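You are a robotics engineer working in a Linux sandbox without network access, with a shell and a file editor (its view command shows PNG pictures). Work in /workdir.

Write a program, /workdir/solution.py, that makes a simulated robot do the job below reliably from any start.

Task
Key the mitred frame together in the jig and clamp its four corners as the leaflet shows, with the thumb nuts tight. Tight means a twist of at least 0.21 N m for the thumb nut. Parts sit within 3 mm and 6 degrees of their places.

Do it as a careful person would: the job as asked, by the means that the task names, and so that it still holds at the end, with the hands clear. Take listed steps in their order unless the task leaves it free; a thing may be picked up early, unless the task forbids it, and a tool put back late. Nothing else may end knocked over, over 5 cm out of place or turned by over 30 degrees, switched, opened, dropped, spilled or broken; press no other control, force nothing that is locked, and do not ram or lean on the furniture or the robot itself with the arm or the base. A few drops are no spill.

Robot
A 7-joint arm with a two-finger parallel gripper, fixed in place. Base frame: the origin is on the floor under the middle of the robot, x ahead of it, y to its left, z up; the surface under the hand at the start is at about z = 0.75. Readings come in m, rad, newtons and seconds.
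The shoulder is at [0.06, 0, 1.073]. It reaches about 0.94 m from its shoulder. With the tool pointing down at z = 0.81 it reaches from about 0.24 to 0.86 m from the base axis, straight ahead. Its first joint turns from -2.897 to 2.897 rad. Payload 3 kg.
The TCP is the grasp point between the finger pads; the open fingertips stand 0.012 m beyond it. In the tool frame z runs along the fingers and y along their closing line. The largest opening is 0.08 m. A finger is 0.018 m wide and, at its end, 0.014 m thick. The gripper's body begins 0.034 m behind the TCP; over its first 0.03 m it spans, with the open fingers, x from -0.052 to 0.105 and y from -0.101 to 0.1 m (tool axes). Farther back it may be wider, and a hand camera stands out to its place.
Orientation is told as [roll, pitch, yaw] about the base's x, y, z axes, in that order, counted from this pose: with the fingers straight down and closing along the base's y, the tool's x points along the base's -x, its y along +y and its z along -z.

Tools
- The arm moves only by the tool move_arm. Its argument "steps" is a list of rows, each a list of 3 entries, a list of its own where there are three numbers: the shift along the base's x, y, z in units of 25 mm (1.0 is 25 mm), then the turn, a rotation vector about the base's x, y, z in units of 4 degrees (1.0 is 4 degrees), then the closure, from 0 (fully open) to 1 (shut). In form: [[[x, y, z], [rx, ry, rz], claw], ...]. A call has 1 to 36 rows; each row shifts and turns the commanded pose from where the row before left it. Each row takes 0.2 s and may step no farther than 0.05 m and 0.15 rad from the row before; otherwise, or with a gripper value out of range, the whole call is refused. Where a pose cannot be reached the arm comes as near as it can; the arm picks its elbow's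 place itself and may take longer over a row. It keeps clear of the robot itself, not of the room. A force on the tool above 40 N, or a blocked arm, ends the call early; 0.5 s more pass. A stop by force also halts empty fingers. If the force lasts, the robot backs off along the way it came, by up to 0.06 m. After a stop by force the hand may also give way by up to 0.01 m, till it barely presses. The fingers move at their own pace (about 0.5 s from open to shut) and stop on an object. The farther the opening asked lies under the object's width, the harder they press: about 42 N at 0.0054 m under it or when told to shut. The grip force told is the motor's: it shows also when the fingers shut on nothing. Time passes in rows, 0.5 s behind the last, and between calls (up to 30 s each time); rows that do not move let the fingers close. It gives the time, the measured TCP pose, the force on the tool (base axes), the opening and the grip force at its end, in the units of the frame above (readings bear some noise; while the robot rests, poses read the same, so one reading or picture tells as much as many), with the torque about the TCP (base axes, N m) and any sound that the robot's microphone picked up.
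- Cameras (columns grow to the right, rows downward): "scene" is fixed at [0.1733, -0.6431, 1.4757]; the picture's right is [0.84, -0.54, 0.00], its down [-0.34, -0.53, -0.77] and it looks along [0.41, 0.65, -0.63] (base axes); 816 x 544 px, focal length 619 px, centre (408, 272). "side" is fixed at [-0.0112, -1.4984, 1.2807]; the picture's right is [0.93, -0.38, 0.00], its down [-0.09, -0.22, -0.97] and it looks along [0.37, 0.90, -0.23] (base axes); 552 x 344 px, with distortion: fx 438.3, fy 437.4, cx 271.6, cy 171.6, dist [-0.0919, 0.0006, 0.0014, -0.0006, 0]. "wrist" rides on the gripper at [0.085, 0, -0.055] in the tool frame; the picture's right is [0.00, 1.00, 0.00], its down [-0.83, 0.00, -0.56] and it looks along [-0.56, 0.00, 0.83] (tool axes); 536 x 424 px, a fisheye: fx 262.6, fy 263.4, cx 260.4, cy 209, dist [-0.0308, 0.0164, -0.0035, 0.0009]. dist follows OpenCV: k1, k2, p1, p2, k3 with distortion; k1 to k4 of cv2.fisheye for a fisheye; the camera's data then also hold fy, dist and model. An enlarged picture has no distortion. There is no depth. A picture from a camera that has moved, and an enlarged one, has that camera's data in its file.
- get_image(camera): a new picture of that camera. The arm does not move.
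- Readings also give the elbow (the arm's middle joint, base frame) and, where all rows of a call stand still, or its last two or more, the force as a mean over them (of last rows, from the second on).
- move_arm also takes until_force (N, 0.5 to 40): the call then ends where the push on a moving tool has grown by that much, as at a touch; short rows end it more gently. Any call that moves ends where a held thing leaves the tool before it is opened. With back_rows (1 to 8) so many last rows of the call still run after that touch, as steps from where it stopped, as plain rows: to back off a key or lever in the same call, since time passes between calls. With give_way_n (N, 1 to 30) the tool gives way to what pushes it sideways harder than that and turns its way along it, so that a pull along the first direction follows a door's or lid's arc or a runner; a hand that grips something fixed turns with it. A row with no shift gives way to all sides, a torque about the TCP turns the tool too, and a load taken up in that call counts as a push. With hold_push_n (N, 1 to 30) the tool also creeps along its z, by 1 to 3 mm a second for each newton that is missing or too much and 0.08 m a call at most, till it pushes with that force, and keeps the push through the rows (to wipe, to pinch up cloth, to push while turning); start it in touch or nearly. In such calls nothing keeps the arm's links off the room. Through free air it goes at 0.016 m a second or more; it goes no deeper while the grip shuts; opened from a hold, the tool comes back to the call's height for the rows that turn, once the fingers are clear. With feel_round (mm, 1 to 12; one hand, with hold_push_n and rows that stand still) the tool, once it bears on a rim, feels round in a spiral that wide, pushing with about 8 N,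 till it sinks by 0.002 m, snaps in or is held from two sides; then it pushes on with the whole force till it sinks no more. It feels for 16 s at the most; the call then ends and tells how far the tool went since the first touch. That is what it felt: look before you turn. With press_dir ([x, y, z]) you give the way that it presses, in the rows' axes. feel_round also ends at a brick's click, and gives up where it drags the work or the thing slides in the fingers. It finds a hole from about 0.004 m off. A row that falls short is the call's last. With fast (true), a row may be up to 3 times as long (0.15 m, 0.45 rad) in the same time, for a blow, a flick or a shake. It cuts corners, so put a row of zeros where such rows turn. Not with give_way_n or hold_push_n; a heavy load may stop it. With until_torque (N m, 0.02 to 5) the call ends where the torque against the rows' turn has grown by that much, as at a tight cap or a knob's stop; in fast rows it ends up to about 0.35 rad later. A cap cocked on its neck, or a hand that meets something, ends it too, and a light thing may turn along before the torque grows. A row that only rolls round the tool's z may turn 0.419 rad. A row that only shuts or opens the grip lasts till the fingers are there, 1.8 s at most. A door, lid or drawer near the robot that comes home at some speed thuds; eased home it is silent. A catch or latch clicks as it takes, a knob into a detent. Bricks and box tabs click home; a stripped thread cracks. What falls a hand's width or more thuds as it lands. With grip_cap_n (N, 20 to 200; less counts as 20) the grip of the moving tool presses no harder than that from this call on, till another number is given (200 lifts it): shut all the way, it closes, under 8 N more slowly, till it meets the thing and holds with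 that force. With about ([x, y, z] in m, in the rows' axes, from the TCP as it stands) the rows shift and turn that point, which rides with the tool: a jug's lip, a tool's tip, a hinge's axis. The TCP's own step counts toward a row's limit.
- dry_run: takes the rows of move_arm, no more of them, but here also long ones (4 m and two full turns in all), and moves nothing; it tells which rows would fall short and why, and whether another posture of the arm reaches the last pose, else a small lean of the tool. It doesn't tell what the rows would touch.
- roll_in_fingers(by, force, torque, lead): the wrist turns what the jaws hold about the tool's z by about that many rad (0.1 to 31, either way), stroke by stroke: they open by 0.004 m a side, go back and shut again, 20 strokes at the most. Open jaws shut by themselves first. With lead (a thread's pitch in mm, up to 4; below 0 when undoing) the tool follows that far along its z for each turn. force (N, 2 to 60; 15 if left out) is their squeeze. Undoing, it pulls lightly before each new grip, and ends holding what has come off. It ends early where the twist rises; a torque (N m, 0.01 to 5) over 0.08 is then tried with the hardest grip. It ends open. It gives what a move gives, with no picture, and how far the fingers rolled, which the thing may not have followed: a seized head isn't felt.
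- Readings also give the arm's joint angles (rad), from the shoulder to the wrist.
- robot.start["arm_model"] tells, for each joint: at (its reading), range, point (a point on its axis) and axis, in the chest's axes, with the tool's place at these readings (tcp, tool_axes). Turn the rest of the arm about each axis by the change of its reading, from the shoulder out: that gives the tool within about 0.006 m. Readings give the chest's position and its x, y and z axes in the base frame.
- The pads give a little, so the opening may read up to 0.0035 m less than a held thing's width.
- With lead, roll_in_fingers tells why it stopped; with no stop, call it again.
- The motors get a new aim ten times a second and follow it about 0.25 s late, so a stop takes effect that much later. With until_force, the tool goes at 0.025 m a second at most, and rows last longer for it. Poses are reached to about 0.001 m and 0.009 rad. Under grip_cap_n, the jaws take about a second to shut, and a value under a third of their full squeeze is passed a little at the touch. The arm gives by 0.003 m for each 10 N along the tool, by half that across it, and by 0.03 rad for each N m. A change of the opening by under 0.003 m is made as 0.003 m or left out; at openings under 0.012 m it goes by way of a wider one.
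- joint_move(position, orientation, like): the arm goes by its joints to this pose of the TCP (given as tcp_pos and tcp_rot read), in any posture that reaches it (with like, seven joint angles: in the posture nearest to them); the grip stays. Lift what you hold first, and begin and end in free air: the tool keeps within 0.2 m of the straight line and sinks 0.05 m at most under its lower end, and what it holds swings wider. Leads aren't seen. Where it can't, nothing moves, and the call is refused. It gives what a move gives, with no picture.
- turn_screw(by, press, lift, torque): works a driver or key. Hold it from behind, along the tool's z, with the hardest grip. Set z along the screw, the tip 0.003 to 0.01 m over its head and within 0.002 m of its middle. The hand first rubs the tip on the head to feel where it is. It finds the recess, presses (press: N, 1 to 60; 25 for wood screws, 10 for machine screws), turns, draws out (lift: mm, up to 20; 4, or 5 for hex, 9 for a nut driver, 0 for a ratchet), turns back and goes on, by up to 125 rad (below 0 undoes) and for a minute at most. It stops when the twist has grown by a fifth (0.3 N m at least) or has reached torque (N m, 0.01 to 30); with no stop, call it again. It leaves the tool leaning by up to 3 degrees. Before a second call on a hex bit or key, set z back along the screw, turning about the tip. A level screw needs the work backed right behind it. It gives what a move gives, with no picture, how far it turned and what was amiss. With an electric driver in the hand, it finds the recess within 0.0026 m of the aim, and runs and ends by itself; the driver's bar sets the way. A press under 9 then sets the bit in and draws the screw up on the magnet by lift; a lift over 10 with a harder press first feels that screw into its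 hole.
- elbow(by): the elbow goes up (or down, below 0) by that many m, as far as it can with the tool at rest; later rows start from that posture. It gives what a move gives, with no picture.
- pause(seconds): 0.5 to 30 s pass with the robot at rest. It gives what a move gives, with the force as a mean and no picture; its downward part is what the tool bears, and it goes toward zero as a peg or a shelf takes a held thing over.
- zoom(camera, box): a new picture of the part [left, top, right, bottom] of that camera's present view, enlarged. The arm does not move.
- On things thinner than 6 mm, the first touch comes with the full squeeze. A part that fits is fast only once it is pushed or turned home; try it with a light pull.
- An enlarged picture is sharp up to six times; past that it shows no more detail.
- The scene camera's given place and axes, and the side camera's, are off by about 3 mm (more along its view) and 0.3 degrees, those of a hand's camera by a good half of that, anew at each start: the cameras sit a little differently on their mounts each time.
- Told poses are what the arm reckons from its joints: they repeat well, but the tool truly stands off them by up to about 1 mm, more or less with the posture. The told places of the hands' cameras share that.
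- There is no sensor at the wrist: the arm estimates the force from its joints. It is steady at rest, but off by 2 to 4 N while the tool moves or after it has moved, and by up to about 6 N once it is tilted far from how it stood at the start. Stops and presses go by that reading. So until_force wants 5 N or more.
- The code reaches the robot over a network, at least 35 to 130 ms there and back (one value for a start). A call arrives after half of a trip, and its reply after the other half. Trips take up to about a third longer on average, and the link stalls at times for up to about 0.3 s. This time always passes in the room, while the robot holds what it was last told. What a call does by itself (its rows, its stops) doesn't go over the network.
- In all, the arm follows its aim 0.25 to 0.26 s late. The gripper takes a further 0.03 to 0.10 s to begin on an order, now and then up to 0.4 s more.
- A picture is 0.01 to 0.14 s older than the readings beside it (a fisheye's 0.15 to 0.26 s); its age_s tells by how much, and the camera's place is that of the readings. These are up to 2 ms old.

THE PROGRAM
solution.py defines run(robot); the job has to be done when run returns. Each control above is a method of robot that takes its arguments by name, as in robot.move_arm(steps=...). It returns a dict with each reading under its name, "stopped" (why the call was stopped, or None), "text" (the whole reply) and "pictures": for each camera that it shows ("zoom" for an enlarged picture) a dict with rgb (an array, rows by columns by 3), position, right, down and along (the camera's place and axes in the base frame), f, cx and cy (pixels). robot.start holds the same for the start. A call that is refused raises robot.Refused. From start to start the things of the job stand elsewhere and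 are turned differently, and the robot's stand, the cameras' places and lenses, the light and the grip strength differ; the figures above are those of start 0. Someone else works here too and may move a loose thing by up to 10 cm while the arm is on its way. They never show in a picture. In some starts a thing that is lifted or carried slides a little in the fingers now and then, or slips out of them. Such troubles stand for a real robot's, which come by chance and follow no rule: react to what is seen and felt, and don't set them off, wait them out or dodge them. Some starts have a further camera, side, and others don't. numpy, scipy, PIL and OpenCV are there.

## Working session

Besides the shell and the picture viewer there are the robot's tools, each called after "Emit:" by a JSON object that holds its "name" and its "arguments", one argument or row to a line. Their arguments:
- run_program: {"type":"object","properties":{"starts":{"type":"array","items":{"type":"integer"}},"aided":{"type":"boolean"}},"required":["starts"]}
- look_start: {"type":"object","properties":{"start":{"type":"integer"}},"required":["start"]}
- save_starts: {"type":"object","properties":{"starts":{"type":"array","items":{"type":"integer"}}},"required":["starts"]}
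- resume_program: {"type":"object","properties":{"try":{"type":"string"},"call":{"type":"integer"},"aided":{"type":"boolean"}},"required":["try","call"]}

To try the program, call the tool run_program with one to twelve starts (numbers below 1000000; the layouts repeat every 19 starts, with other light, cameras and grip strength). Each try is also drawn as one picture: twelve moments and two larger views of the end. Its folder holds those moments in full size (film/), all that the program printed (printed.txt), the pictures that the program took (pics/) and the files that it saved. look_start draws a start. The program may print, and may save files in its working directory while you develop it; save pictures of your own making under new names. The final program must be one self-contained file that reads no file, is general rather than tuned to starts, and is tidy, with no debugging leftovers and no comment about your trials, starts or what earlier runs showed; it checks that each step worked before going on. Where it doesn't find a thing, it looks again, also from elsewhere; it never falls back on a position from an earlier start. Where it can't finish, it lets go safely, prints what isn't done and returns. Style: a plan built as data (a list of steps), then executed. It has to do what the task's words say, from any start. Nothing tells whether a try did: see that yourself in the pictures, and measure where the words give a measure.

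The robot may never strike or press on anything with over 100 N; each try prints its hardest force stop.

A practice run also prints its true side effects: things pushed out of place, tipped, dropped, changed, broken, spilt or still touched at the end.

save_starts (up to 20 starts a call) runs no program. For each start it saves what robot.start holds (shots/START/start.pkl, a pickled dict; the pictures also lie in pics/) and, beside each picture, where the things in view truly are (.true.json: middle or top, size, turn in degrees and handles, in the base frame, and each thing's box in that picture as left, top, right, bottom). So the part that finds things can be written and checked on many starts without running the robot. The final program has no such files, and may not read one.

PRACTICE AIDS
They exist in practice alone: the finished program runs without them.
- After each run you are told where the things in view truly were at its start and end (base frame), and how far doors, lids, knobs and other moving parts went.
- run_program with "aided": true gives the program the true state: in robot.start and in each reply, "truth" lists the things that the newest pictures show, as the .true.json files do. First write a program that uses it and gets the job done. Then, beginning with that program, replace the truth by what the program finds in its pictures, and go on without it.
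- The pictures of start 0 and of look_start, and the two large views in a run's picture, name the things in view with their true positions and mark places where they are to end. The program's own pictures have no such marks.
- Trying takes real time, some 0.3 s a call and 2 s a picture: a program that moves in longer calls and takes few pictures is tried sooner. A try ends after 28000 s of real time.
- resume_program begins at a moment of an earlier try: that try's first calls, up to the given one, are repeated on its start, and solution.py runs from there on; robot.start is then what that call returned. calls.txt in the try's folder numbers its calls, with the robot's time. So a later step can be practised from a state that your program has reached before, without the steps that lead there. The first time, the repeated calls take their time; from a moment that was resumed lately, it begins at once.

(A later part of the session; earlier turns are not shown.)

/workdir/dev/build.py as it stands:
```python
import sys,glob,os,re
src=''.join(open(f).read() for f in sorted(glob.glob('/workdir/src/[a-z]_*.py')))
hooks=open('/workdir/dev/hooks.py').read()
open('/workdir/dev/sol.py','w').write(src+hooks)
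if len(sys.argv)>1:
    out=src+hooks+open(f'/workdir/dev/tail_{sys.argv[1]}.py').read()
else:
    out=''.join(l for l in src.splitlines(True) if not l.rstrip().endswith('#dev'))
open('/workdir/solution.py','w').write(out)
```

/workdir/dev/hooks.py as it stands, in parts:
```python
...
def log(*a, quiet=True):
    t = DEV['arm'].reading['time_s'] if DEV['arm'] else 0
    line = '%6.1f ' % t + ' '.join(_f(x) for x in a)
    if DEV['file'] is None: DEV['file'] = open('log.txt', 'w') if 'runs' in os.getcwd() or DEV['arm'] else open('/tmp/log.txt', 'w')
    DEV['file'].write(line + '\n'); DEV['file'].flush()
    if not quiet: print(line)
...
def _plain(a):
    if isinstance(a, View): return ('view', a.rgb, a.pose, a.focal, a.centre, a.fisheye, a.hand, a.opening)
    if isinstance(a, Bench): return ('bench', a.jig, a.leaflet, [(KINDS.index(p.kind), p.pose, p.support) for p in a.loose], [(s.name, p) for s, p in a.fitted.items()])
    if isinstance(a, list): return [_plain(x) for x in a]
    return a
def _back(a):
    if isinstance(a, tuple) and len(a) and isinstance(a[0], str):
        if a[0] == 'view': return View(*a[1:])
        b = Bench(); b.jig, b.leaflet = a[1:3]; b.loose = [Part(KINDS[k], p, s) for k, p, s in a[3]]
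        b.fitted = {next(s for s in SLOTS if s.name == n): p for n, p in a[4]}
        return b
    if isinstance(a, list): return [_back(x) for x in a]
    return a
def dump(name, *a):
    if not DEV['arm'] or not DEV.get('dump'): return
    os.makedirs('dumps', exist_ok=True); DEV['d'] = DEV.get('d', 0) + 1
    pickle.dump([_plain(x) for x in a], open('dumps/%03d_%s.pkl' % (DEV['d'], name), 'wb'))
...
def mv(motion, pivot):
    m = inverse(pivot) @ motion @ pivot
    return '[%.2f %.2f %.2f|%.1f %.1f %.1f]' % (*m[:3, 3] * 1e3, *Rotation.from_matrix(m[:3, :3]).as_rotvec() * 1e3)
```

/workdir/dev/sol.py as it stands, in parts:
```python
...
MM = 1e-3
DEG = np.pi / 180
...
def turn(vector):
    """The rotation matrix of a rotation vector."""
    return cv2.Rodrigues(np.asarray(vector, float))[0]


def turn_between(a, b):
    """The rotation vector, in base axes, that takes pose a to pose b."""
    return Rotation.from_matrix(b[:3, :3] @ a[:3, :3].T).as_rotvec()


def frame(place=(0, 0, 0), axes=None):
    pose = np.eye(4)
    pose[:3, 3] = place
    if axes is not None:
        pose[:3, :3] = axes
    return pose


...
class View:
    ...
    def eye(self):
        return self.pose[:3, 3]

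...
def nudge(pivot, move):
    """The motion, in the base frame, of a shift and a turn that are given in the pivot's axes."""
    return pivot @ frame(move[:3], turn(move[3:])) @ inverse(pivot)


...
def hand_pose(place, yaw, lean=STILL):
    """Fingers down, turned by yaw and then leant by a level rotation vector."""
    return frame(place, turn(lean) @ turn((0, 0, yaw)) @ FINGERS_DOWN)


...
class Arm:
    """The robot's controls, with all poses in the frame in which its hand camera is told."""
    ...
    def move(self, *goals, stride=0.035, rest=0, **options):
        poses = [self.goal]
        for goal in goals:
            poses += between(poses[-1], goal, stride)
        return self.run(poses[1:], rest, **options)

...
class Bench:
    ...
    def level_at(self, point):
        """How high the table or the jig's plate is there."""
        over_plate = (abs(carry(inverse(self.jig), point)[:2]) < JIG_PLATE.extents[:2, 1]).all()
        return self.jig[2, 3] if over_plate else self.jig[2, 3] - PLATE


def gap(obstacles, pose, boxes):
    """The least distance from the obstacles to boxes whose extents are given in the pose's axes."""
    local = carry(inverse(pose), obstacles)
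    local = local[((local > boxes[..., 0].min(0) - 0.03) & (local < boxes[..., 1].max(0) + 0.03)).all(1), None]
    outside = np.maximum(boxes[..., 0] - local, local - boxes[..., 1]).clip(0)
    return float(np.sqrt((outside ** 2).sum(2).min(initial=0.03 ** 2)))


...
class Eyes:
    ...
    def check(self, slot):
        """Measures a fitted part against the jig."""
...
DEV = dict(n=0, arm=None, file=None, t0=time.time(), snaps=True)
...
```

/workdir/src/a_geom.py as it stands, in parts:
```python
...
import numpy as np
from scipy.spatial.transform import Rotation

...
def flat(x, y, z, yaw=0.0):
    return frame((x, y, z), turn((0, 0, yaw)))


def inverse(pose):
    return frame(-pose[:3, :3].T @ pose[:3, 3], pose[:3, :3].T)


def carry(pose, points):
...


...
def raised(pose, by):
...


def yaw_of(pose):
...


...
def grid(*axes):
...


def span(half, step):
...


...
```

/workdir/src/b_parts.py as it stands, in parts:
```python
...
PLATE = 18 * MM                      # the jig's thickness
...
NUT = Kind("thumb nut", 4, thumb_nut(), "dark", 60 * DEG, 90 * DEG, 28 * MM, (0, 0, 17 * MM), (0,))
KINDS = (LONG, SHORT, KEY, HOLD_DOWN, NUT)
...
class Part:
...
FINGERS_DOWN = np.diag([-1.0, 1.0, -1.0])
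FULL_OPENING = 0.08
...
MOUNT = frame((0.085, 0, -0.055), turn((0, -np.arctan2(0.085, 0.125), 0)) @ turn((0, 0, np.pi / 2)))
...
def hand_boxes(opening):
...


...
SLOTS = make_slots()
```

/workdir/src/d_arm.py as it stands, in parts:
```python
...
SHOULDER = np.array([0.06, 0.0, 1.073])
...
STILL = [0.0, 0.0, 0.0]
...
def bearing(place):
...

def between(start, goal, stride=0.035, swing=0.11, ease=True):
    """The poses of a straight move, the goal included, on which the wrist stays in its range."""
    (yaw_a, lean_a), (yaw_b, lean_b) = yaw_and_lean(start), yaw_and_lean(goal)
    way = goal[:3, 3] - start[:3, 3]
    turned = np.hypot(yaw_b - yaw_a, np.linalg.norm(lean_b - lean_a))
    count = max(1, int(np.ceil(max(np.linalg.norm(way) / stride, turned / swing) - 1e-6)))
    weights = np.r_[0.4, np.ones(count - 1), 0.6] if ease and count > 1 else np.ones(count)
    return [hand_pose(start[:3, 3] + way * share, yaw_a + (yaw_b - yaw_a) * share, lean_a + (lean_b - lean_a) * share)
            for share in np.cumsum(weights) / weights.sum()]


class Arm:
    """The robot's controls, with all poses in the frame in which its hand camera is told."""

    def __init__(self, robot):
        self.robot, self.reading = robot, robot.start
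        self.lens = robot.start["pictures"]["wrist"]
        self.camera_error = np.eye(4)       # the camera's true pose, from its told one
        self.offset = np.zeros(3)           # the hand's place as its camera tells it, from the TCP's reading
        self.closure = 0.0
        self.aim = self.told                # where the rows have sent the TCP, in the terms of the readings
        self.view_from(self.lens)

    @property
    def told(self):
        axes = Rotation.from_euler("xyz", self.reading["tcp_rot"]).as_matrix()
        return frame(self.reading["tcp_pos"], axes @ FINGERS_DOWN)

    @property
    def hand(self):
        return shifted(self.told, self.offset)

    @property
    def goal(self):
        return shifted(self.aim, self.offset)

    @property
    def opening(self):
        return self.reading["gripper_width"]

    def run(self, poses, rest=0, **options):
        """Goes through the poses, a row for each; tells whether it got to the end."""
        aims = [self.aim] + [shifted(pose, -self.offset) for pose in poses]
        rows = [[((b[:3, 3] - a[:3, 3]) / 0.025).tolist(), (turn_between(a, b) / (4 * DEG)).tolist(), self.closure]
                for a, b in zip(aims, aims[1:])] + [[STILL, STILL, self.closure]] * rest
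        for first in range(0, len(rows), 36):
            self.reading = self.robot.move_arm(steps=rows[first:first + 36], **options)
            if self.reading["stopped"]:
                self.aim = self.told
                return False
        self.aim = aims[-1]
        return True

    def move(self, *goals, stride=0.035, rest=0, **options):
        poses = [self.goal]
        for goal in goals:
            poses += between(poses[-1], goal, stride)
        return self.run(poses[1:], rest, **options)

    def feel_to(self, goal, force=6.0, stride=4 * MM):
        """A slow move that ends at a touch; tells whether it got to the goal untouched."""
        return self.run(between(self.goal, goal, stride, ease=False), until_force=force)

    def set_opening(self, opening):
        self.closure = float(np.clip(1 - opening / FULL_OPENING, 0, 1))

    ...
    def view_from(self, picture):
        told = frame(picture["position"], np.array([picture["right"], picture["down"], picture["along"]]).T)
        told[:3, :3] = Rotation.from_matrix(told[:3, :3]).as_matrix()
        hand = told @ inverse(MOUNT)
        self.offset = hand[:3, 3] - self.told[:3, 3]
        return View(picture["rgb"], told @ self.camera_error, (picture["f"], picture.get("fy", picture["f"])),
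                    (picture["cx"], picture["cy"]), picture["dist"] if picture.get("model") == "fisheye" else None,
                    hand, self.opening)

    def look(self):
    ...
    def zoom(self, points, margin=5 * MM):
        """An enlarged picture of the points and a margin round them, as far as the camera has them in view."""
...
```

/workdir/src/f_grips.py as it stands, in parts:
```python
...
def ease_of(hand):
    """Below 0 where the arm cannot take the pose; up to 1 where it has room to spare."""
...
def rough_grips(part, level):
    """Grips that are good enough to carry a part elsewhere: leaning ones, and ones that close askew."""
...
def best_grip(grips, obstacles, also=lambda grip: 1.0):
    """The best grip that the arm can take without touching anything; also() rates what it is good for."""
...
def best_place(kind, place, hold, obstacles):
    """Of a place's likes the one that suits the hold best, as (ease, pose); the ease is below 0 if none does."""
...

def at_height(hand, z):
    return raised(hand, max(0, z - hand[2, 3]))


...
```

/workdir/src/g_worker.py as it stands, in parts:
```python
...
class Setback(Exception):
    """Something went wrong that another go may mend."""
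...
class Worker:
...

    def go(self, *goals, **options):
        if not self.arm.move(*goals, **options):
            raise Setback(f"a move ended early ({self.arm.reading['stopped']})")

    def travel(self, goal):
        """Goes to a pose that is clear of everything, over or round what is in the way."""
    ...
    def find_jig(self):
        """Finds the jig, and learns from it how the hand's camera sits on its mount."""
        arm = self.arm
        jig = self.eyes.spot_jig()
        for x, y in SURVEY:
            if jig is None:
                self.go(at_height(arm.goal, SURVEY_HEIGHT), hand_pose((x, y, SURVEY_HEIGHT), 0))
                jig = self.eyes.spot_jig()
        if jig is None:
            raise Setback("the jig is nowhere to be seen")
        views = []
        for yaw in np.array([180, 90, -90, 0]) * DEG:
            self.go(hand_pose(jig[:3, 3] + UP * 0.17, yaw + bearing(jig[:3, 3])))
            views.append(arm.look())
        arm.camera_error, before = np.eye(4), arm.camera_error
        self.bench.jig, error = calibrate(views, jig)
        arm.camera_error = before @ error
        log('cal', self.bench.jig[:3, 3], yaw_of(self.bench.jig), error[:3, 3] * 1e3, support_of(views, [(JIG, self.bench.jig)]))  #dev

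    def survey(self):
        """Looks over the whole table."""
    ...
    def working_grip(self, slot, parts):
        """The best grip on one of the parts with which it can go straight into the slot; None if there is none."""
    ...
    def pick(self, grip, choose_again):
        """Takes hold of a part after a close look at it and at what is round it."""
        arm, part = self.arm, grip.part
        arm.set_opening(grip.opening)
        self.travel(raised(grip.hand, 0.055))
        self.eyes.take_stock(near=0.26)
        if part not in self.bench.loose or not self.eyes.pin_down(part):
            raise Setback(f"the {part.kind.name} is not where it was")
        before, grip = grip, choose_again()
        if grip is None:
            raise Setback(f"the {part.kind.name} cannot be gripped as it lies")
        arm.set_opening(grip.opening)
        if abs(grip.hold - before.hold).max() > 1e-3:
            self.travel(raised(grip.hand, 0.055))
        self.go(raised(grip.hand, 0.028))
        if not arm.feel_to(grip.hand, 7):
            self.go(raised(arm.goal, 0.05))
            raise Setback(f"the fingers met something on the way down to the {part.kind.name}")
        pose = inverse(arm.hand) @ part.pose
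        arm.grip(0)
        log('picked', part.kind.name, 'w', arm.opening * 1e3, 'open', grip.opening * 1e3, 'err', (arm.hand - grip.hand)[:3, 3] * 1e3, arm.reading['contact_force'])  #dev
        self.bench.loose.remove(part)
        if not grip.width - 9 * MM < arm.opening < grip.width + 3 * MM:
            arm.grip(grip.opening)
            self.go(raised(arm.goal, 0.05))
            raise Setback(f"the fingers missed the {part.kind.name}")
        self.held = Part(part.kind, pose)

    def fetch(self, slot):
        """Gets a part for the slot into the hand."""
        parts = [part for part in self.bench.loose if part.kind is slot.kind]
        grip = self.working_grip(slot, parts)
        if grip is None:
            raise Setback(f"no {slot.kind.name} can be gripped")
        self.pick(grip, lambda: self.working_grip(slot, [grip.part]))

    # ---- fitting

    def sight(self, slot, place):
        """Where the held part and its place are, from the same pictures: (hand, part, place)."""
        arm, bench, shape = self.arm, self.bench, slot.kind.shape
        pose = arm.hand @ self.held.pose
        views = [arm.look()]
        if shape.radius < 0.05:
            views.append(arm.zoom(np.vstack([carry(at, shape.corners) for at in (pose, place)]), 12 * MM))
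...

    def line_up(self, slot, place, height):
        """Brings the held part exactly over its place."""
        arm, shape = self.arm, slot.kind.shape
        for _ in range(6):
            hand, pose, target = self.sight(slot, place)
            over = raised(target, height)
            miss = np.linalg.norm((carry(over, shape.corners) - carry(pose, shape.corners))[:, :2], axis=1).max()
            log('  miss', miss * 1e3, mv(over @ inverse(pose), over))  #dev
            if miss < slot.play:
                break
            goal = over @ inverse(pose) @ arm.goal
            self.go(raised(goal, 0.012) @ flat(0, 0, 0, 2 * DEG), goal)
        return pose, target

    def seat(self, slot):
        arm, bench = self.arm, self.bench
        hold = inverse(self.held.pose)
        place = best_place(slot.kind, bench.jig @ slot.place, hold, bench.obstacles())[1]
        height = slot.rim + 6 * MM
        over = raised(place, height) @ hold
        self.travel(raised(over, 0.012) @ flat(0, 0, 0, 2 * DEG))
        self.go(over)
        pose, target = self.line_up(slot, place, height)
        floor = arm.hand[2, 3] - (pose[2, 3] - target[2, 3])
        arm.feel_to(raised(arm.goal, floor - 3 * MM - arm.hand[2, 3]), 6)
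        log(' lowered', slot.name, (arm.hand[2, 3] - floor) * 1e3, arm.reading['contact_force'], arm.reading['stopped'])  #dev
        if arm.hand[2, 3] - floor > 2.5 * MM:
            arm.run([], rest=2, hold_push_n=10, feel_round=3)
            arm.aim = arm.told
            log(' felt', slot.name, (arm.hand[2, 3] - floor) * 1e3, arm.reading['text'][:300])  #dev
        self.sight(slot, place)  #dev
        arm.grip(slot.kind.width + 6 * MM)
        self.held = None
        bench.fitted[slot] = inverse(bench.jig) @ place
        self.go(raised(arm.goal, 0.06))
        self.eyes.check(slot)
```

Emit:
{"name": "run_program", "arguments": {
  "starts": [0]
}}

```text
start 0: the program ran to its end; ended at 406 s after 360 calls; force stops 0; side effects: none; picture: runs/010_start0/film.png
truly, at the start (base frame, m): long mitred moulding middle [0.689, 0.378, 0.759], turned -178.0 degrees; short mitred moulding middle [0.673, 0.509, 0.759], turned -1.0 degrees; long mitred moulding middle [0.53, 0.446, 0.759], turned 0.0 degrees; short mitred moulding middle [0.542, 0.643, 0.759], turned -60.0 degrees; butterfly key middle [0.785, -0.172, 0.764], turned -18.0 degrees; corner hold-down middle [0.466, 0.051, 0.765], turned 53.0 degrees; butterfly key middle [0.694, -0.059, 0.764], turned -19.0 degrees; corner hold-down middle [0.632, -0.181, 0.765], turned -99.0 degrees; butterfly key middle [0.617, -0.291, 0.764], turned 16.0 degrees; corner hold-down middle [0.825, -0.299, 0.765], turned 36.0 degrees; butterfly key middle [0.566, -0.36, 0.764], turned -126.0 degrees; corner hold-down middle [0.365, -0.149, 0.765], turned 28.0 degrees; thumb nut middle [0.689, -0.278, 0.759], turned 9.0 degrees; thumb nut middle [0.714, -0.143, 0.759], turned 171.0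 degrees; thumb nut middle [0.545, -0.077, 0.759], turned 111.0 degrees; thumb nut middle [0.476, -0.19, 0.759], turned 15.0 degrees
truly, at the end (base frame, m): long mitred moulding middle [0.737, 0.15, 0.777], turned 90.0 degrees; short mitred moulding middle [0.665, 0.252, 0.777], turned 180.0 degrees; long mitred moulding middle [0.593, 0.151, 0.777], turned -90.0 degrees; short mitred moulding middle [0.666, 0.048, 0.777], turned 0.0 degrees; butterfly key middle [0.737, 0.252, 0.782], turned -45.0 degrees; corner hold-down middle [0.565, 0.279, 0.783], turned -45.0 degrees; butterfly key middle [0.737, 0.048, 0.782], turned 45.0 degrees; corner hold-down middle [0.764, 0.279, 0.783], turned -135.0 degrees; butterfly key middle [0.593, 0.252, 0.782], turned -134.0 degrees; corner hold-down middle [0.825, -0.299, 0.765], turned 36.0 degrees; butterfly key middle [0.593, 0.049, 0.782], turned 134.0 degrees; corner hold-down middle [0.764, 0.022, 0.783], turned 135.0 degrees; thumb nut middle [0.689, -0.278, 0.759], turned 9.0 degrees; thumb nut middle [0.714, -0.143, 0.759], turned 171.0 degrees; thumb nut middle [0.545, -0.077, 0.759], turned 111.0 degrees; thumb nut middle [0.476, -0.19, 0.759], turned 15.0 degrees
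  52.7 survey [2, 2, 4, 4, 4] jig [0.6636,0.1499]
 282.5 tight way -1
 315.0 tight way -1
 401.9 SETBACK near right hold-down no hold-down can be gripped
```

```bash
cd /workdir/runs/010_start0; grep -v -e patch -e still log.txt | cut -c1-190 | sed 's/ moulding//; s/butterfly //' | head -120
```

```text
   0.0 jig 0.894 [0.6651,0.1478,0.768] -0.004
  22.5 cal [0.6636,0.1499,0.768] -0.001 [1.44,0.3,1.43] 0.871
  52.7 survey [2, 2, 4, 4, 4] jig [0.6636,0.1499]
  61.1 pin long 0.897 [0.17 0.49 0.00|0.0 0.0 0.4]
  66.1 picked long w 35.400 open 48.000 err [-0.17,1.62,0.91] [1.4, -0.5, -0.4]
  72.3  sight far long held 0.83 [-0.17 -1.60 -0.12|1.9 -0.7 -0.4] jig 0.91 [0.12 0.30 0.65|0.1 -0.1 -1.5]
  72.3   miss 3.607 [-1.66 2.57 -1.10|2.3 0.5 5.7]
  73.5  sight far long held 0.84 [-0.06 -1.62 -0.16|1.3 -1.2 -0.5] jig 0.95 [0.04 0.08 0.49|0.1 -0.1 -1.4]
  73.5   miss 0.928 [-0.45 -0.23 0.06|-3.6 5.3 -4.4]
  74.8  sight far long held 0.84 [-0.08 -1.61 -0.15|1.3 -1.0 -0.3] jig 0.90 [-0.16 0.42 0.66|0.1 -0.1 -1.5]
  74.8   miss 0.624 [0.43 0.15 -0.05|3.2 -4.0 2.2]
  76.0  sight far long held 0.82 [-0.18 -1.60 -0.13|1.8 -0.9 -0.4] jig 0.90 [0.23 0.76 0.73|0.2 -0.1 -1.7]
  76.0   miss 0.974 [-0.63 0.05 0.32|-1.4 -0.8 -4.8]
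  77.2  sight far long held 0.85 [-0.12 -1.60 -0.16|1.9 -1.3 -0.3] jig 0.92 [-0.52 0.27 0.68|0.1 -0.1 -0.6]
  77.2   miss 1.247 [-0.26 -0.46 -0.53|1.2 0.1 6.3]
  78.4  sight far long held 0.86 [-0.08 -1.61 -0.14|1.6 -0.9 -0.3] jig 0.94 [0.08 0.32 0.53|0.1 -0.1 -1.7]
  78.4   miss 0.433 [0.03 -0.20 0.08|-4.0 4.4 -2.0]
  81.2  lowered far long -0.283 [1.1, -0.3, -1.5] stopped in row 4: the force on the tool changed by as much as was asked; the commanded pose now lies on the row's line, as far alon
  81.2  sight far long held 0.79 [-0.12 -1.55 -0.14|1.4 -1.8 -1.1] jig 0.94 [-0.15 -0.14 0.85|0.2 -0.1 -1.8]
  83.7  check far long jig 0.89 part 0.83 [0.25 0.12 0.00|0.0 -0.0 -2.1]
  88.3 pin long 0.890 [-0.61 -0.23 0.00|0.0 0.0 0.1]
  93.5 picked long w 35.400 open 48.000 err [-0.2375,-0.085,0.2376] [-1.2, 1.0, 0.5]
  99.8  sight near long held 0.84 [0.01 0.01 -0.39|-0.9 0.4 2.5] jig 0.85 [0.18 0.65 -0.10|-0.1 0.0 -1.1]
  99.8   miss 1.333 [0.29 1.05 -0.65|-0.6 -1.2 2.0]
 101.0  sight near long held 0.86 [0.00 0.02 -0.40|-1.1 0.6 2.4] jig 0.78 [-0.21 0.43 -0.31|-0.1 0.0 1.1]
 101.0   miss 1.236 [-0.28 -0.67 -0.17|-2.6 -1.2 4.6]
 102.3  sight near long held 0.84 [0.04 0.03 -0.41|-0.7 0.3 2.4] jig 0.84 [0.06 1.47 0.50|0.1 0.1 -0.6]
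 102.3   miss 1.362 [-0.09 0.89 0.44|5.7 1.8 -3.9]
 103.5  sight near long held 0.83 [0.05 0.03 -0.40|-0.6 0.3 2.3] jig 0.83 [0.06 0.65 -0.20|-0.1 0.0 0.2]
 103.5   miss 0.620 [-0.42 -0.32 -0.54|-2.8 -6.0 -0.4]
 104.8  sight near long held 0.82 [0.05 0.03 -0.41|-0.9 0.7 2.4] jig 0.82 [-0.08 0.98 0.26|0.0 0.1 -1.0]
 104.8   miss 1.220 [0.50 0.81 -0.25|0.1 1.6 -2.6]
 106.0  sight near long held 0.82 [0.08 0.06 -0.43|-0.4 0.9 2.2] jig 0.85 [0.24 -0.09 0.06|-0.1 0.1 0.3]
 106.0   miss 2.010 [-0.03 -1.40 0.15|-1.9 2.0 5.1]
 108.8  lowered near long -0.249 [0.9, 0.7, -0.6] stopped in row 4: the force on the tool changed by as much as was asked; the commanded pose now lies on the row's line, as far alon
 108.8  sight near long held 0.80 [0.05 0.04 -0.46|-0.4 3.6 2.5] jig 0.80 [0.16 0.30 0.50|0.1 0.1 -1.6]
 111.3  check near long jig 0.86 part 0.81 [-0.04 0.13 0.00|0.0 -0.0 1.6]
 116.0 pin short 0.862 [-0.54 0.80 0.00|0.0 0.0 0.4]
 121.0 picked short w 35.200 open 48.000 err [-0.5587,0.6448,-0.4123] [-0.6, 0.7, 3.0]
 129.7  sight left short held 0.83 [-0.10 0.65 -0.09|0.2 -0.0 4.7] jig 0.82 [-0.60 0.40 0.90|0.4 -0.1 -1.3]
 129.7   miss 1.567 [-0.66 0.82 0.47|4.3 -3.0 7.2]
 130.9  sight left short held 0.85 [-0.09 0.65 -0.09|0.1 0.1 4.7] jig 0.80 [-0.03 0.78 1.05|0.3 0.1 -2.2]
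 130.9   miss 0.565 [0.29 0.09 0.90|-2.1 -0.9 -4.5]
 132.2  sight left short held 0.85 [-0.12 0.65 -0.09|0.1 0.1 4.5] jig 0.82 [-0.24 0.21 0.66|0.3 -0.0 -1.1]
 132.2   miss 0.890 [0.42 -0.53 -0.22|2.5 3.4 1.7]
 133.4  sight left short held 0.84 [-0.09 0.65 -0.08|0.3 0.4 4.6] jig 0.80 [-0.20 0.21 0.92|0.3 -0.0 -0.5]
 133.4   miss 0.652 [-0.39 0.34 0.05|-4.9 4.1 1.8]
 134.7  sight left short held 0.85 [-0.09 0.65 -0.09|0.1 0.3 4.5] jig 0.81 [-0.51 0.61 1.27|0.4 0.0 -1.2]
 134.7   miss 0.240 [0.06 -0.07 0.26|4.4 -5.8 1.0]
 137.0  lowered left short -1.258 [0.9, 0.3, 2.4] None
 137.0  sight left short held 0.64 [0.12 0.69 -0.20|0.8 -0.6 3.5] jig 0.75 [-0.60 0.04 0.66|0.3 -0.3 -2.4]
 139.5  check left short jig 0.80 part 0.79 [-0.35 0.21 0.00|-0.0 -0.0 -2.1]
 143.4 pin short 0.887 [-0.87 0.04 0.00|0.0 0.0 -1.8]
 148.1 picked short w 35.200 open 48.000 err [0.1432,-0.3049,-0.5144] [-1.4, 1.0, -0.3]
 154.5  sight right short held 0.78 [-0.08 0.17 -0.62|0.2 -3.1 6.3] jig 0.70 [0.71 -0.32 0.41|0.2 0.0 0.3]
 154.5   miss 1.530 [0.85 0.30 1.07|2.2 -1.5 9.3]
 155.8  sight right short held 0.80 [-0.18 0.18 -0.54|0.6 -3.8 6.7] jig 0.73 [0.52 -0.21 0.16|0.1 -0.0 -0.6]
 155.8   miss 0.833 [-0.06 -0.64 -0.16|0.7 1.0 -1.9]
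 157.1  sight right short held 0.79 [-0.17 0.19 -0.57|0.4 -3.5 5.9] jig 0.70 [0.65 -0.25 0.61|0.2 0.0 -0.9]
 157.1   miss 1.345 [0.41 0.90 0.03|-3.7 -3.4 -3.9]
 158.3  sight right short held 0.81 [-0.16 0.17 -0.57|0.3 -3.3 6.5] jig 0.70 [0.36 -0.86 0.61|0.2 -0.0 6.0]
 158.3   miss 1.610 [-0.14 -1.10 -0.13|-2.4 1.4 5.7]
 159.6  sight right short held 0.76 [-0.18 0.18 -0.55|0.5 -3.7 6.1] jig 0.67 [0.68 -0.24 0.71|0.2 0.0 -1.5]
 159.6   miss 1.275 [0.54 0.48 -0.10|2.2 0.5 -8.1]
 160.9  sight right short held 0.79 [-0.13 0.18 -0.59|0.2 -3.4 6.1] jig 0.71 [0.97 0.15 0.42|0.2 0.0 -0.2]
 160.9   miss 1.044 [-0.38 0.30 0.14|1.5 3.0 8.0]
 163.6  lowered right short 16.260 [0.6, 1.7, -1.4] stopped in row 4: the force on the tool changed by as much as was asked; the commanded pose now lies on the row's line, as far al
 169.5  felt right short -0.240 time_s: 169.5
tcp_pos: [0.6939, 0.0479, 0.7874]
tcp_rot: [-0.001, 0.007, -3.131]
contact_force: [1.2, 1.8, 1.1]
mean force: [-0.18, 1.45, 4.97]
wrist_torque: [-0.21, 0.04, -0.06]
gripper_width: 0.0352
gripper_force: 42.5
joint angles: [-0.454, 0.791, 0.555, 1.834, -0.625, 0.689, -2.69]
elbow: [0.325
 169.5  sight right short held 0.59 [-0.32 0.21 -0.54|0.0 -10.7 6.0] jig 0.77 [1.16 -0.32 0.18|0.3 0.3 1.3]
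 172.0  check right short jig 0.78 part 0.79 [-1.49 0.36 -0.00|-0.0 -0.0 1.7]
 177.4 pin key 0.963 [-0.14 1.96 0.00|0.0 0.0 -10.7]
 182.6 picked key w 23.500 open 36.000 err [0.0939,0.2429,-0.2116] [-1.6, -0.8, 0.3]
 188.8  sight far left key held 0.96 [-0.60 0.78 -0.29|1.6 4.6 -6.3] jig 0.67 [0.29 -0.43 0.73|0.2 0.0 0.7]
 188.8   miss 1.481 [1.06 -0.72 1.17|2.8 1.9 -8.4]
 190.3  sight far left key held 0.95 [-0.80 0.62 -0.46|1.8 4.3 -7.1] jig 0.69 [0.18 -0.46 0.54|0.1 -0.0 0.1]
 190.3   miss 0.144 [0.04 0.14 0.34|2.7 1.7 -0.0]
 193.0  lowered far left key -0.642 [0.6, -0.1, -0.4] stopped in row 7: the force on the tool changed by as much as was asked; the commanded pose now lies on the row's line, as far
 193.0  sight far left key held 0.33 [-1.12 0.83 0.06|0.9 -3.6 -5.2] jig 0.87 [-0.35 -0.68 0.34|-0.1 -0.0 0.8]
 195.7  check far left key jig 0.79 part 0.85 [0.26 0.06 0.00|-0.0 0.0 -4.2]
 199.4 pin key 0.941 [0.22 1.62 0.00|0.0 0.0 -11.3]
 204.6 picked key w 23.500 open 36.000 err [0.8641,-0.2547,-0.299] [-0.4, 1.6, -0.8]
 209.2  sight far right key held 0.96 [0.40 -0.65 0.46|2.1 4.0 -9.3] jig 0.63 [0.26 -0.55 0.76|0.4 0.1 1.8]
 209.2   miss 0.872 [-0.82 0.01 1.36|3.7 -1.3 -1.7]
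 210.7  sight far right key held 0.97 [0.35 -0.66 0.45|2.0 4.7 -8.8] jig 0.64 [0.31 0.00 0.54|0.3 0.1 2.2]
 210.7   miss 0.733 [-0.36 0.56 -0.14|-1.2 -0.2 -2.6]
 212.2  sight far right key held 0.95 [0.34 -0.58 0.49|1.8 3.2 -8.5] jig 0.63 [0.43 -0.42 0.94|0.5 0.0 2.8]
 212.2   miss 0.571 [0.47 -0.16 -0.16|0.3 1.8 -2.1]
 213.8  sight far right key held 0.97 [0.35 -0.77 0.33|2.5 5.6 -8.6] jig 0.61 [0.32 -0.38 0.05|0.0 0.3 5.3]
 213.8   miss 0.857 [-0.79 0.19 -0.14|0.8 2.0 4.4]
 215.3  sight far right key held 0.95 [0.59 -0.60 0.62|1.1 2.4 -9.6] jig 0.57 [0.59 -0.47 0.68|0.4 -0.0 5.8]
 215.3   miss 0.452 [0.14 -0.41 0.21|-5.4 -5.4 -1.4]
 216.9  sight far right key held 0.95 [0.46 -0.59 0.60|2.2 3.9 -8.1] jig 0.66 [0.39 -0.19 0.13|0.2 0.2 4.1]
 216.9   miss 0.440 [0.14 0.39 -0.35|5.6 7.8 -0.4]
 219.8  lowered far right key 18.953 [0.6, 0.3, 0.4] stopped in row 3: the force on the tool changed by as much as was asked; the commanded pose now lies on the row's line, as far 
 223.3  felt far right key 1.553 time_s: 223.3
tcp_pos: [0.7368, 0.0481, 0.7999]
tcp_rot: [0.011, -0.003, 2.353]
contact_force: [0.2, 0.7, 0.0]
mean force: [-0.48, 0.62, 4.89]
wrist_torque: [-0.03, -0.07, 0.01]
gripper_width: 0.0235
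gripper_force: 41.9
joint angles: [-0.29, 0.826, 0.415, 1.642, -0.442, 0.778, -2.025]
elbow: [0.341,
 223.3  sight far right key held 0.28 [1.13 -0.42 -0.03|0.2 0.9 4.2] jig 0.53 [0.15 -0.26 0.24|0.3 -0.0 2.6]
 226.3  check far right key jig 0.66 part 0.86 [0.27 -0.05 0.00|0.0 -0.0 -11.3]
 235.7 pin key 0.971 [0.38 -0.29 0.00|0.0 0.0 3.2]
 240.4 picked key w 23.500 open 36.000 err [1.42,-0.85,-1.4] [0.3, 1.3, 0.8]
 250.2  sight near left key held 0.95 [-0.19 1.40 -0.85|-1.5 5.9 4.5] jig 0.67 [0.45 -0.44 -0.14|0.2 -0.0 -0.6]
 250.2   miss 0.958 [0.16 -0.87 -0.89|-4.5 -0.1 5.6]
 251.7  sight near left key held 0.95 [0.04 1.46 -0.87|-1.6 7.7 6.2] jig 0.70 [0.57 -0.39 -0.35|0.1 -0.1 -1.4]
```

View /workdir/runs/010_start0/film.png

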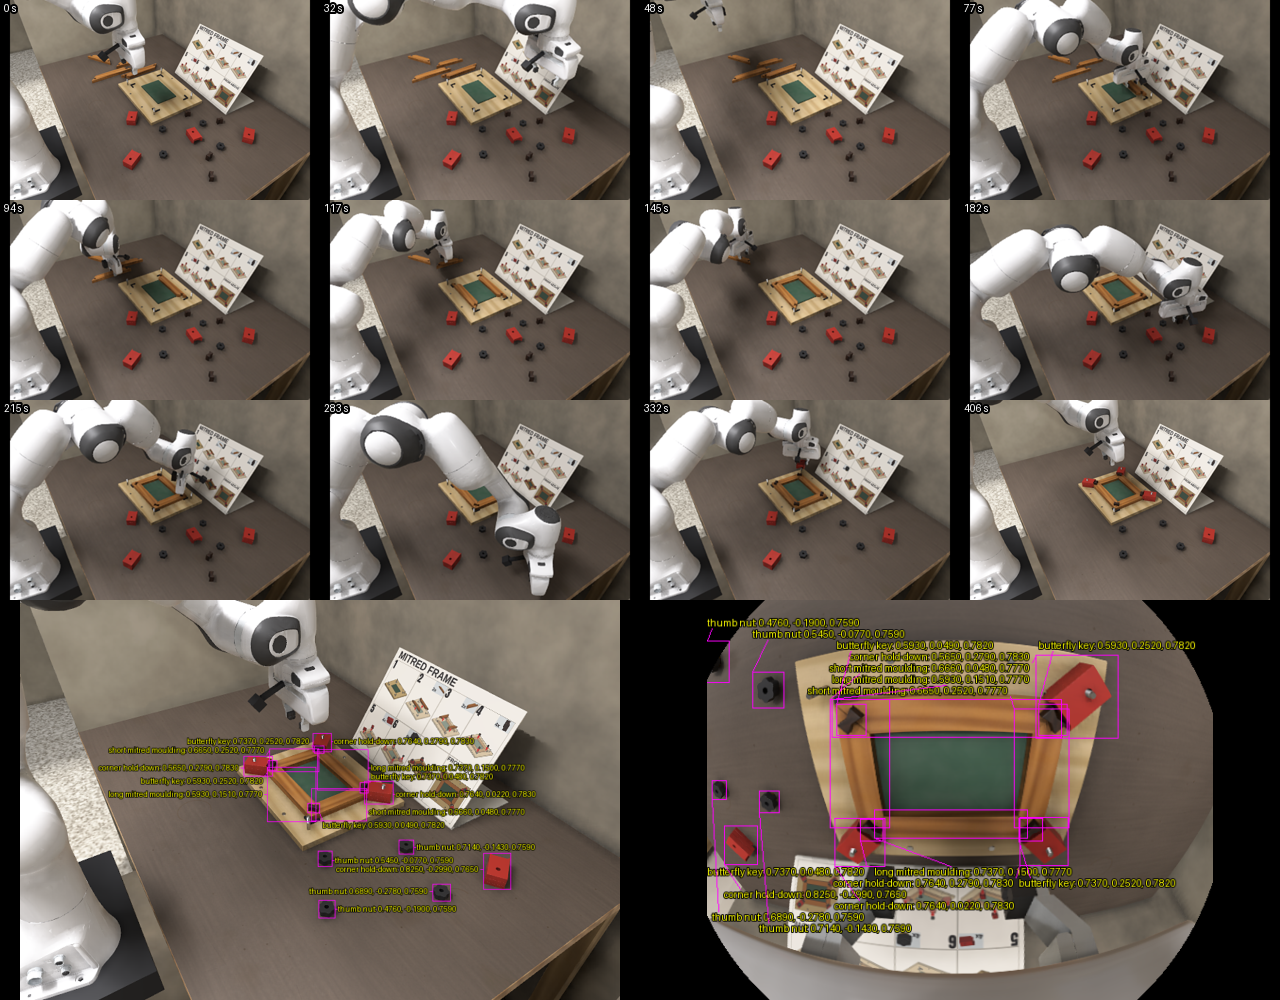

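```bash
cd /workdir; cat > dev/tail_exp.py <<'E'


def run(robot):
    arm=Arm(robot);DEV['arm']=arm
    rng=np.random.default_rng(0)
    print(arm.reading['tcp_rot'])
    def off(g,k,d): return frame(g[:3,3]+k*np.array(d[:3])*MM,turn(k*np.array(d[3:])*DEG)@g[:3,:3])
    W=(0,0,10,0,0,2);X=(3,3,3,1,1,2)
    S={'A':lambda g:[off(g,1,W),g],
       'B':lambda g:[off(g,k,W) for k in(1,.6,.3,.1,0)],
       'C':lambda g:[g],
       'D':lambda g:[off(g,k,X) for k in(1,-.7,.5,-.35,.25,-.15,.1,0)],
       'E':lambda g:[off(g,k,X) for k in(1,1,.7,.45,.25,.1,0)],
       'F':lambda g:[off(g,k,X) for k in(1,1,0)]}
    for base in (hand_pose((0.737,0.15,0.9),1.57),hand_pose((0.6,0.05,0.9),2.4)):
        arm.move(base)
        for n,f in S.items():
            E=[];late=[]
            for k in range(7):
                g=off(base,1,np.r_[rng.normal(0,0.8,3),0,0,rng.normal(0,0.3)])
                arm.run(f(g));a=arm.told
                arm.run([],rest=2);b=arm.told
                E.append(np.r_[(b-arm.aim)[:3,3],turn_between(arm.aim,b)]*1e3);late.append(abs(np.r_[(b-a)[:3,3],turn_between(a,b)])*1e3)
            E=np.array(E)
            print(n,'mean',np.round(E.mean(0),1),'sd',np.round(E.std(0),2),'late',np.round(np.mean(late,0),1))
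    print(arm.reading['joint angles'])
E
python3 dev/build.py exp
```

```text
(no output)
```

Emit:
{"name": "run_program", "arguments": {
  "starts": [0]
}}

```text
start 0: the program ran to its end; ended at 219 s after 170 calls; force stops 0; side effects: none; picture: runs/011_start0/film.png
truly, at the start (base frame, m): long mitred moulding middle [0.689, 0.378, 0.759], turned -178.0 degrees; short mitred moulding middle [0.673, 0.509, 0.759], turned -1.0 degrees; long mitred moulding middle [0.53, 0.446, 0.759], turned 0.0 degrees; short mitred moulding middle [0.542, 0.643, 0.759], turned -60.0 degrees; butterfly key middle [0.785, -0.172, 0.764], turned -18.0 degrees; corner hold-down middle [0.466, 0.051, 0.765], turned 53.0 degrees; butterfly key middle [0.694, -0.059, 0.764], turned -19.0 degrees; corner hold-down middle [0.632, -0.181, 0.765], turned -99.0 degrees; butterfly key middle [0.617, -0.291, 0.764], turned 16.0 degrees; corner hold-down middle [0.825, -0.299, 0.765], turned 36.0 degrees; butterfly key middle [0.566, -0.36, 0.764], turned -126.0 degrees; corner hold-down middle [0.365, -0.149, 0.765], turned 28.0 degrees; thumb nut middle [0.689, -0.278, 0.759], turned 9.0 degrees; thumb nut middle [0.714, -0.143, 0.759], turned 171.0 degrees; thumb nut middle [0.545, -0.077, 0.759], turned 111.0 degrees; thumb nut middle [0.476, -0.19, 0.759], turned 15.0 degrees
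truly, at the end (base frame, m): long mitred moulding middle [0.689, 0.378, 0.759], turned -178.0 degrees; short mitred moulding middle [0.673, 0.509, 0.759], turned -1.0 degrees; long mitred moulding middle [0.53, 0.446, 0.759], turned 0.0 degrees; short mitred moulding middle [0.542, 0.643, 0.759], turned -60.0 degrees; butterfly key middle [0.785, -0.172, 0.764], turned -18.0 degrees; corner hold-down middle [0.466, 0.051, 0.765], turned 53.0 degrees; butterfly key middle [0.694, -0.059, 0.764], turned -19.0 degrees; corner hold-down middle [0.632, -0.181, 0.765], turned -99.0 degrees; butterfly key middle [0.617, -0.291, 0.764], turned 16.0 degrees; corner hold-down middle [0.825, -0.299, 0.765], turned 36.0 degrees; butterfly key middle [0.566, -0.36, 0.764], turned -126.0 degrees; corner hold-down middle [0.365, -0.149, 0.765], turned 28.0 degrees; thumb nut middle [0.689, -0.278, 0.759], turned 9.0 degrees; thumb nut middle [0.714, -0.143, 0.759], turned 171.0 degrees; thumb nut middle [0.545, -0.077, 0.759], turned 111.0 degrees; thumb nut middle [0.476, -0.19, 0.759], turned 15.0 degrees
[0.0, 0.002, 0.0]
A mean [ 0.4 -0.2 -0.3 -0.3  0.   1.8] sd [0.24 0.23 0.19 0.7  1.51 1.71] late [0.2 0.2 0.3 0.3 0.6 0. ]
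B mean [ 0.3 -0.3 -0.2 -2.3 -1.3  2.2] sd [0.08 0.22 0.22 0.46 0.89 3.35] late [0.1 0.1 0.2 0.1 0.3 0. ]
C mean [ 0.3 -0.4 -0.3 -3.1 -1.7  2.8] sd [0.24 0.26 0.19 0.34 0.46 1.8 ] late [0.  0.  0.2 0.4 0.  0.7]
D mean [ 0.4 -0.3 -0.2  2.6 -1.6  1.7] sd [0.27 0.22 0.26 1.05 1.05 1.92] late [0.  0.1 0.  0.  0.3 0.1]
E mean [-0.  -0.5 -0.6  3.4 -1.6  1.4] sd [0.24 0.28 0.41 1.49 3.01 2.77] late [0.  0.1 0.1 0.  0.1 0. ]
F mean [-0.4 -0.7 -0.9  2.3 -0.7  2.4] sd [0.14 0.37 0.2  1.9  2.37 1.13] late [0.1 0.1 0.1 0.  0.1 0.3]
A mean [-0.4 -0.8 -0.9  0.3 -0.7  2. ] sd [0.22 0.22 0.24 1.68 1.47 1.18] late [0.1 0.1 0.2 0.  0.  0.6]
B mean [-0.4 -0.8 -0.8 -0.6 -1.   3.2] sd [0.27 0.18 0.12 0.68 1.   2.07] late [0.1 0.1 0.2 0.6 0.6 0. ]
C mean [-0.3 -0.5 -1.1  0.2  0.2  2.7] sd [0.13 0.28 0.21 0.47 0.52 2.45] late [0.1 0.1 0.1 0.7 0.7 0.7]
D mean [-0.3 -0.7 -0.9  2.8  0.1  1.5] sd [0.23 0.2  0.12 1.08 1.67 1.41] late [0.  0.  0.  0.1 0.1 0. ]
E mean [-0.2 -0.5 -1.2  2.8 -0.8  3. ] sd [0.34 0.19 0.34 1.62 2.47 2.63] late [0.1 0.1 0.1 0.2 0.2 0. ]
F mean [-1.  -0.2 -1.4  1.9 -0.9  2. ] sd [0.27 0.29 0.32 1.59 2.   1.86] late [0.1 0.  0.  0.3 0.3 0.7]
[-0.183, 0.248, 0.272, 2.244, -0.105, 0.66, -2.234]
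```

```bash
cd /workdir; grep -m1 -o 'stopped in row 4.*' runs/010_start0/log.txt | cut -c1-400; python3 - <<'E'
p='src/d_arm.py';s=open(p).read()
a=s.index('class Arm:');b=s.index('    def set_opening')
s=s[:a]+'''class Arm:
    """The robot's controls, with all poses in the frame in which its hand camera is told."""

    def __init__(self, robot):
        self.robot, self.reading = robot, robot.start
        self.lens = robot.start["pictures"]["wrist"]
        self.camera_error = np.eye(4)   # the camera's true pose, from its told one
        self.offset = np.zeros(3)       # the hand's place as its camera tells it, from the TCP's reading
        self.goal = self.hand           # where the rows have sent the hand; each picture sets it right
        self.closure = 0.0

    @property
    def hand(self):
        axes = Rotation.from_euler("xyz", self.reading["tcp_rot"]).as_matrix()
        return frame(self.reading["tcp_pos"] + self.offset, axes @ FINGERS_DOWN)

    @property
    def opening(self):
        return self.reading["gripper_width"]

    def call(self, control, **arguments):
        """Runs a control that leaves the hand wherever it ends."""
        self.reading = control(**arguments)
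        self.goal = self.hand

    def run(self, poses, rest=0, **options):
        """Goes through the poses, a row for each; tells whether it got to the end."""
        poses = [self.goal, *poses]
        rows = [[((b[:3, 3] - a[:3, 3]) / 0.025).tolist(), (turn_between(a, b) / (4 * DEG)).tolist(), self.closure]
                for a, b in zip(poses, poses[1:])] + [[STILL, STILL, self.closure]] * rest
        for first in range(0, len(rows), 36):
            self.call(self.robot.move_arm, steps=rows[first:first + 36], **options)
            if self.reading["stopped"]:
                return False
        self.goal = poses[-1]
        return True

    def move(self, *goals):
        """Goes straight from goal to goal and comes to rest; tells whether it got to the end."""
        return self.run([pose for a, b in zip([self.goal, *goals], goals) for pose in between(a, b)], rest=2)

    def feel_to(self, goal, force=6.0):
        """A slow move that ends at a touch; tells whether it got to the goal untouched."""
        return self.run(between(self.goal, goal, 4 * MM, ease=False), until_force=force)

'''+s[b:]
s=s.replace('''        hand = told @ inverse(MOUNT)
        self.offset = hand[:3, 3] - self.told[:3, 3]
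''','''        hand = self.goal = told @ inverse(MOUNT)
        self.offset = hand[:3, 3] - self.reading["tcp_pos"]
''')
s=s.replace("stride=0.035, swing=0.11","stride=0.04, swing=0.13")
open(p,'w').write(s)

p='src/g_worker.py';s=open(p).read()
s=s.replace('''    def go(self, *goals, **options):
        if not self.arm.move(*goals, **options):''','''    def go(self, *goals):
        if not self.arm.move(*goals):''')
s=s.replace('''        self.go(raised(grip.hand, 0.028))
''','''        self.go(raised(grip.hand, 0.03))
        self.eyes.steady(raised(grip.hand, 0.03))
''')
a=s.index('    def fetch(');b=s.index('    # ---- fitting')
s=s[:a]+'''    def carrying_grip(self, parts):
        """The best grip on one of the parts with which it can be moved elsewhere; None if there is none."""
        bench = self.bench
        grips = [best_grip(rough_grips(part, bench.level_at(part.middle)), bench.obstacles(but=part)) for part in parts]
        return max(filter(None, grips), key=lambda grip: grip.merit, default=None)

    def put_down(self):
        """Stands the held part on a free spot within easy reach."""
        arm, bench, kind = self.arm, self.bench, self.held.kind
        hold = inverse(self.held.pose)
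        pose = free_spot(bench, kind, hold, arm.goal)
        if pose is None:
            raise Setback(f"there is no room to put the {kind.name} down")
        self.travel(raised(pose @ hold, 0.015))
        arm.feel_to(raised(pose @ hold, -4 * MM))
        log('put down', kind.name, pose[:3, 3], (arm.hand - pose @ hold)[2, 3] * 1e3)  #dev
        self.let_go()
        bench.loose.append(Part(kind, pose))

    def let_go(self):
        self.arm.grip(self.arm.opening + 8 * MM)
        self.held = None
        self.go(raised(self.arm.goal, 0.06))

    def fetch(self, slot):
        """Gets a part for the slot into the hand; one that cannot be gripped upright is moved first."""
        for _ in range(4):
            parts = [part for part in self.bench.loose if part.kind is slot.kind]
            grip = self.working_grip(slot, parts)
            if grip:
                return self.pick(grip, lambda: self.working_grip(slot, [grip.part]))
            grip = self.carrying_grip(parts)
            if grip is None:
                break
            self.pick(grip, lambda: self.carrying_grip([grip.part]))
            self.put_down()
        raise Setback(f"no {slot.kind.name} can be gripped")

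'''+s[b:]
a=s.index('    def line_up(')
s=s[:a]+'''    def line_up(self, slot, place, height):
        """Brings the held part over its place; gives the height of the hand at which the part is home."""
        arm, corners = self.arm, slot.kind.shape.corners
        for tries_left in range(7, -1, -1):
            hand, pose, target = self.sight(slot, place)
            over = raised(target, height)
            tilt = np.arccos(min(1, pose[:3, 2] @ over[:3, 2]))
            if tilt < 0.5 * DEG:
                over = nudge(frame(pose[:3, 3]), np.r_[(over - pose)[:2, 3], 0, 0, 0, turn_between(pose, over)[2]]) @ pose
            miss = np.linalg.norm((carry(over, corners) - carry(pose, corners))[:, :2], axis=1).max()
            log('  miss', miss * 1e3, mv(over @ inverse(pose), over), tilt)  #dev
            if miss < slot.play * (2 - tries_left / 7) or not tries_left:
                return hand[2, 3] - (pose[2, 3] - target[2, 3])
            self.go(over @ inverse(pose) @ hand)

    def seat(self, slot):
        arm, bench = self.arm, self.bench
        hold = inverse(self.held.pose)
        place = best_place(slot.kind, bench.jig @ slot.place, hold, bench.obstacles())[1]
        height = slot.rim + 6 * MM
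        self.travel(raised(place, height) @ hold)
        home = self.line_up(slot, place, height)
        arm.feel_to(raised(arm.goal, home - 4 * MM - arm.hand[2, 3]))
        log(' lowered', slot.name, (arm.hand[2, 3] - home) * 1e3, arm.reading['contact_force'], bool(arm.reading['stopped']))  #dev
        if slot.kind is NUT:
            return self.screw(slot, home, place)
        if arm.hand[2, 3] - home > 2.5 * MM:
            arm.run([], rest=2, hold_push_n=10, feel_round=3)
            arm.goal = arm.hand
            log(' felt', slot.name, (arm.hand[2, 3] - home) * 1e3, arm.reading['text'].split('chest axes')[-1][50:].replace('\\n', ' '))  #dev
        bench.fitted[slot] = inverse(bench.jig) @ place
        self.let_go()
        self.eyes.check(slot)

    def screw(self, slot, home, place):
        arm, bench = self.arm, self.bench
        arm.zoom(carry(place, NUT.shape.corners), 20 * MM)
        for _ in range(5):
            arm.call(arm.robot.roll_in_fingers, by=25, lead=1.25, torque=0.35)
            log(' roll', (arm.hand[2, 3] - home) * 1e3, arm.reading['text'].replace('\\n', ' '))  #dev
            arm.zoom(carry(place, NUT.shape.corners), 20 * MM)
            if arm.reading['stopped'] or 'twist' in arm.reading['text']:
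                break
        bench.fitted[slot] = inverse(bench.jig) @ place
        self.let_go()
'''
s=s.replace('''        self.eyes.steady(raised(grip.hand, 0.03))
''','''        arm.look()
        self.go(raised(grip.hand, 0.03))
''')
open(p,'w').write(s)

p='src/f_grips.py';s=open(p).read()
s=s.replace('''def at_height(''','''def free_spot(bench, kind, hold, near):
    """An upright pose for a held part, near a pose of the hand but with room round it; None if there is none."""
    obstacles = bench.obstacles()
    spots = grid(np.arange(0.34, 0.7, 0.03), bench.jig[1, 3] + span(0.48, 0.03), [bench.jig[2, 3] - PLATE])
    spots = spots[np.linalg.norm(spots - SHOULDER, axis=1) < 0.72]
    room = cKDTree(obstacles[:, :2]).query(spots[:, :2])[0] - min(kind.shape.radius, 0.06)
    order = np.argsort(np.linalg.norm(spots - near[:3, 3], axis=1) - 10 * np.minimum(room, 0.045))
    yaw = yaw_of(near @ inverse(hold)) - bearing(near[:3, 3])
    for spot, swing in itertools.product(spots[order[:40]], sorted(span(np.pi, 20 * DEG), key=abs)):
        pose = flat(*spot, yaw + bearing(spot) + swing)
        if (ease_of(pose @ hold) > 0.8 and gap(obstacles, pose @ hold, hand_boxes(FULL_OPENING)) > 6 * MM
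                and gap(obstacles, pose, kind.shape.extents[None]) > 0.022):
            return pose
    return None


def at_height(''')
open(p,'w').write(s)
p='src/a_geom.py';s=open(p).read()
s=s.replace("from scipy.spatial.transform","from scipy.spatial import cKDTree\nfrom scipy.spatial.transform")
open(p,'w').write(s)
E
cat >> dev/hooks.py <<'E'
class Counted:
    def __init__(self, robot): self._r = robot; self.start = robot.start; self.Refused = robot.Refused; self.calls = 0
    def __getattr__(self, name):
        f = getattr(self._r, name)
        def g(**k):
            self.calls += 1
            return f(**k)
        return g
def checkpoint(w):
    a = w.arm; os.makedirs('ck', exist_ok=True)
    pickle.dump((_plain(w.bench), a.lens, a.camera_error, a.offset, a.goal, a.closure, a.reading, w.eyes.table_colour,
                 w.held and (KINDS.index(w.held.kind), w.held.pose), a.robot.calls), open('ck/%d.pkl' % a.robot.calls, 'wb'))
    log('checkpoint', a.robot.calls, 'real', time.time() - DEV['t0'])
def restore(robot, f):
    b, lens, ce, off, goal, cl, reading, tc, held, calls = pickle.load(open(f, 'rb'))
    robot.start = dict(reading, pictures={'wrist': lens}); robot.calls = calls
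    w = Worker(robot); a = w.arm
    w.bench.__dict__.update(_back(b).__dict__)
    a.camera_error, a.offset, a.goal, a.closure, w.eyes.table_colour = ce, off, goal, cl, tc
    w.held = held and Part(KINDS[held[0]], held[1])
    return w
E
cat > dev/tail_try.py <<'E'


def run(robot):
    w=Worker(Counted(robot));DEV['arm']=w.arm
    w.find_jig();w.survey()
    for slot in SLOTS[:13]:
        checkpoint(w)
        try:
            w.fetch(slot);w.seat(slot)
        except Setback as e:
            log('SETBACK',slot.name,e,quiet=False)
            if w.held:break
    w.travel(hand_pose(w.bench.jig[:3,3]+[-0.05,0,0.2],0));w.arm.look()
E
python3 dev/build.py try; dev/py -c "import sol"
```

```text
stopped in row 4: the force on the tool changed by as much as was asked; the commanded pose now lies on the row's line, as far along as the tool got
```

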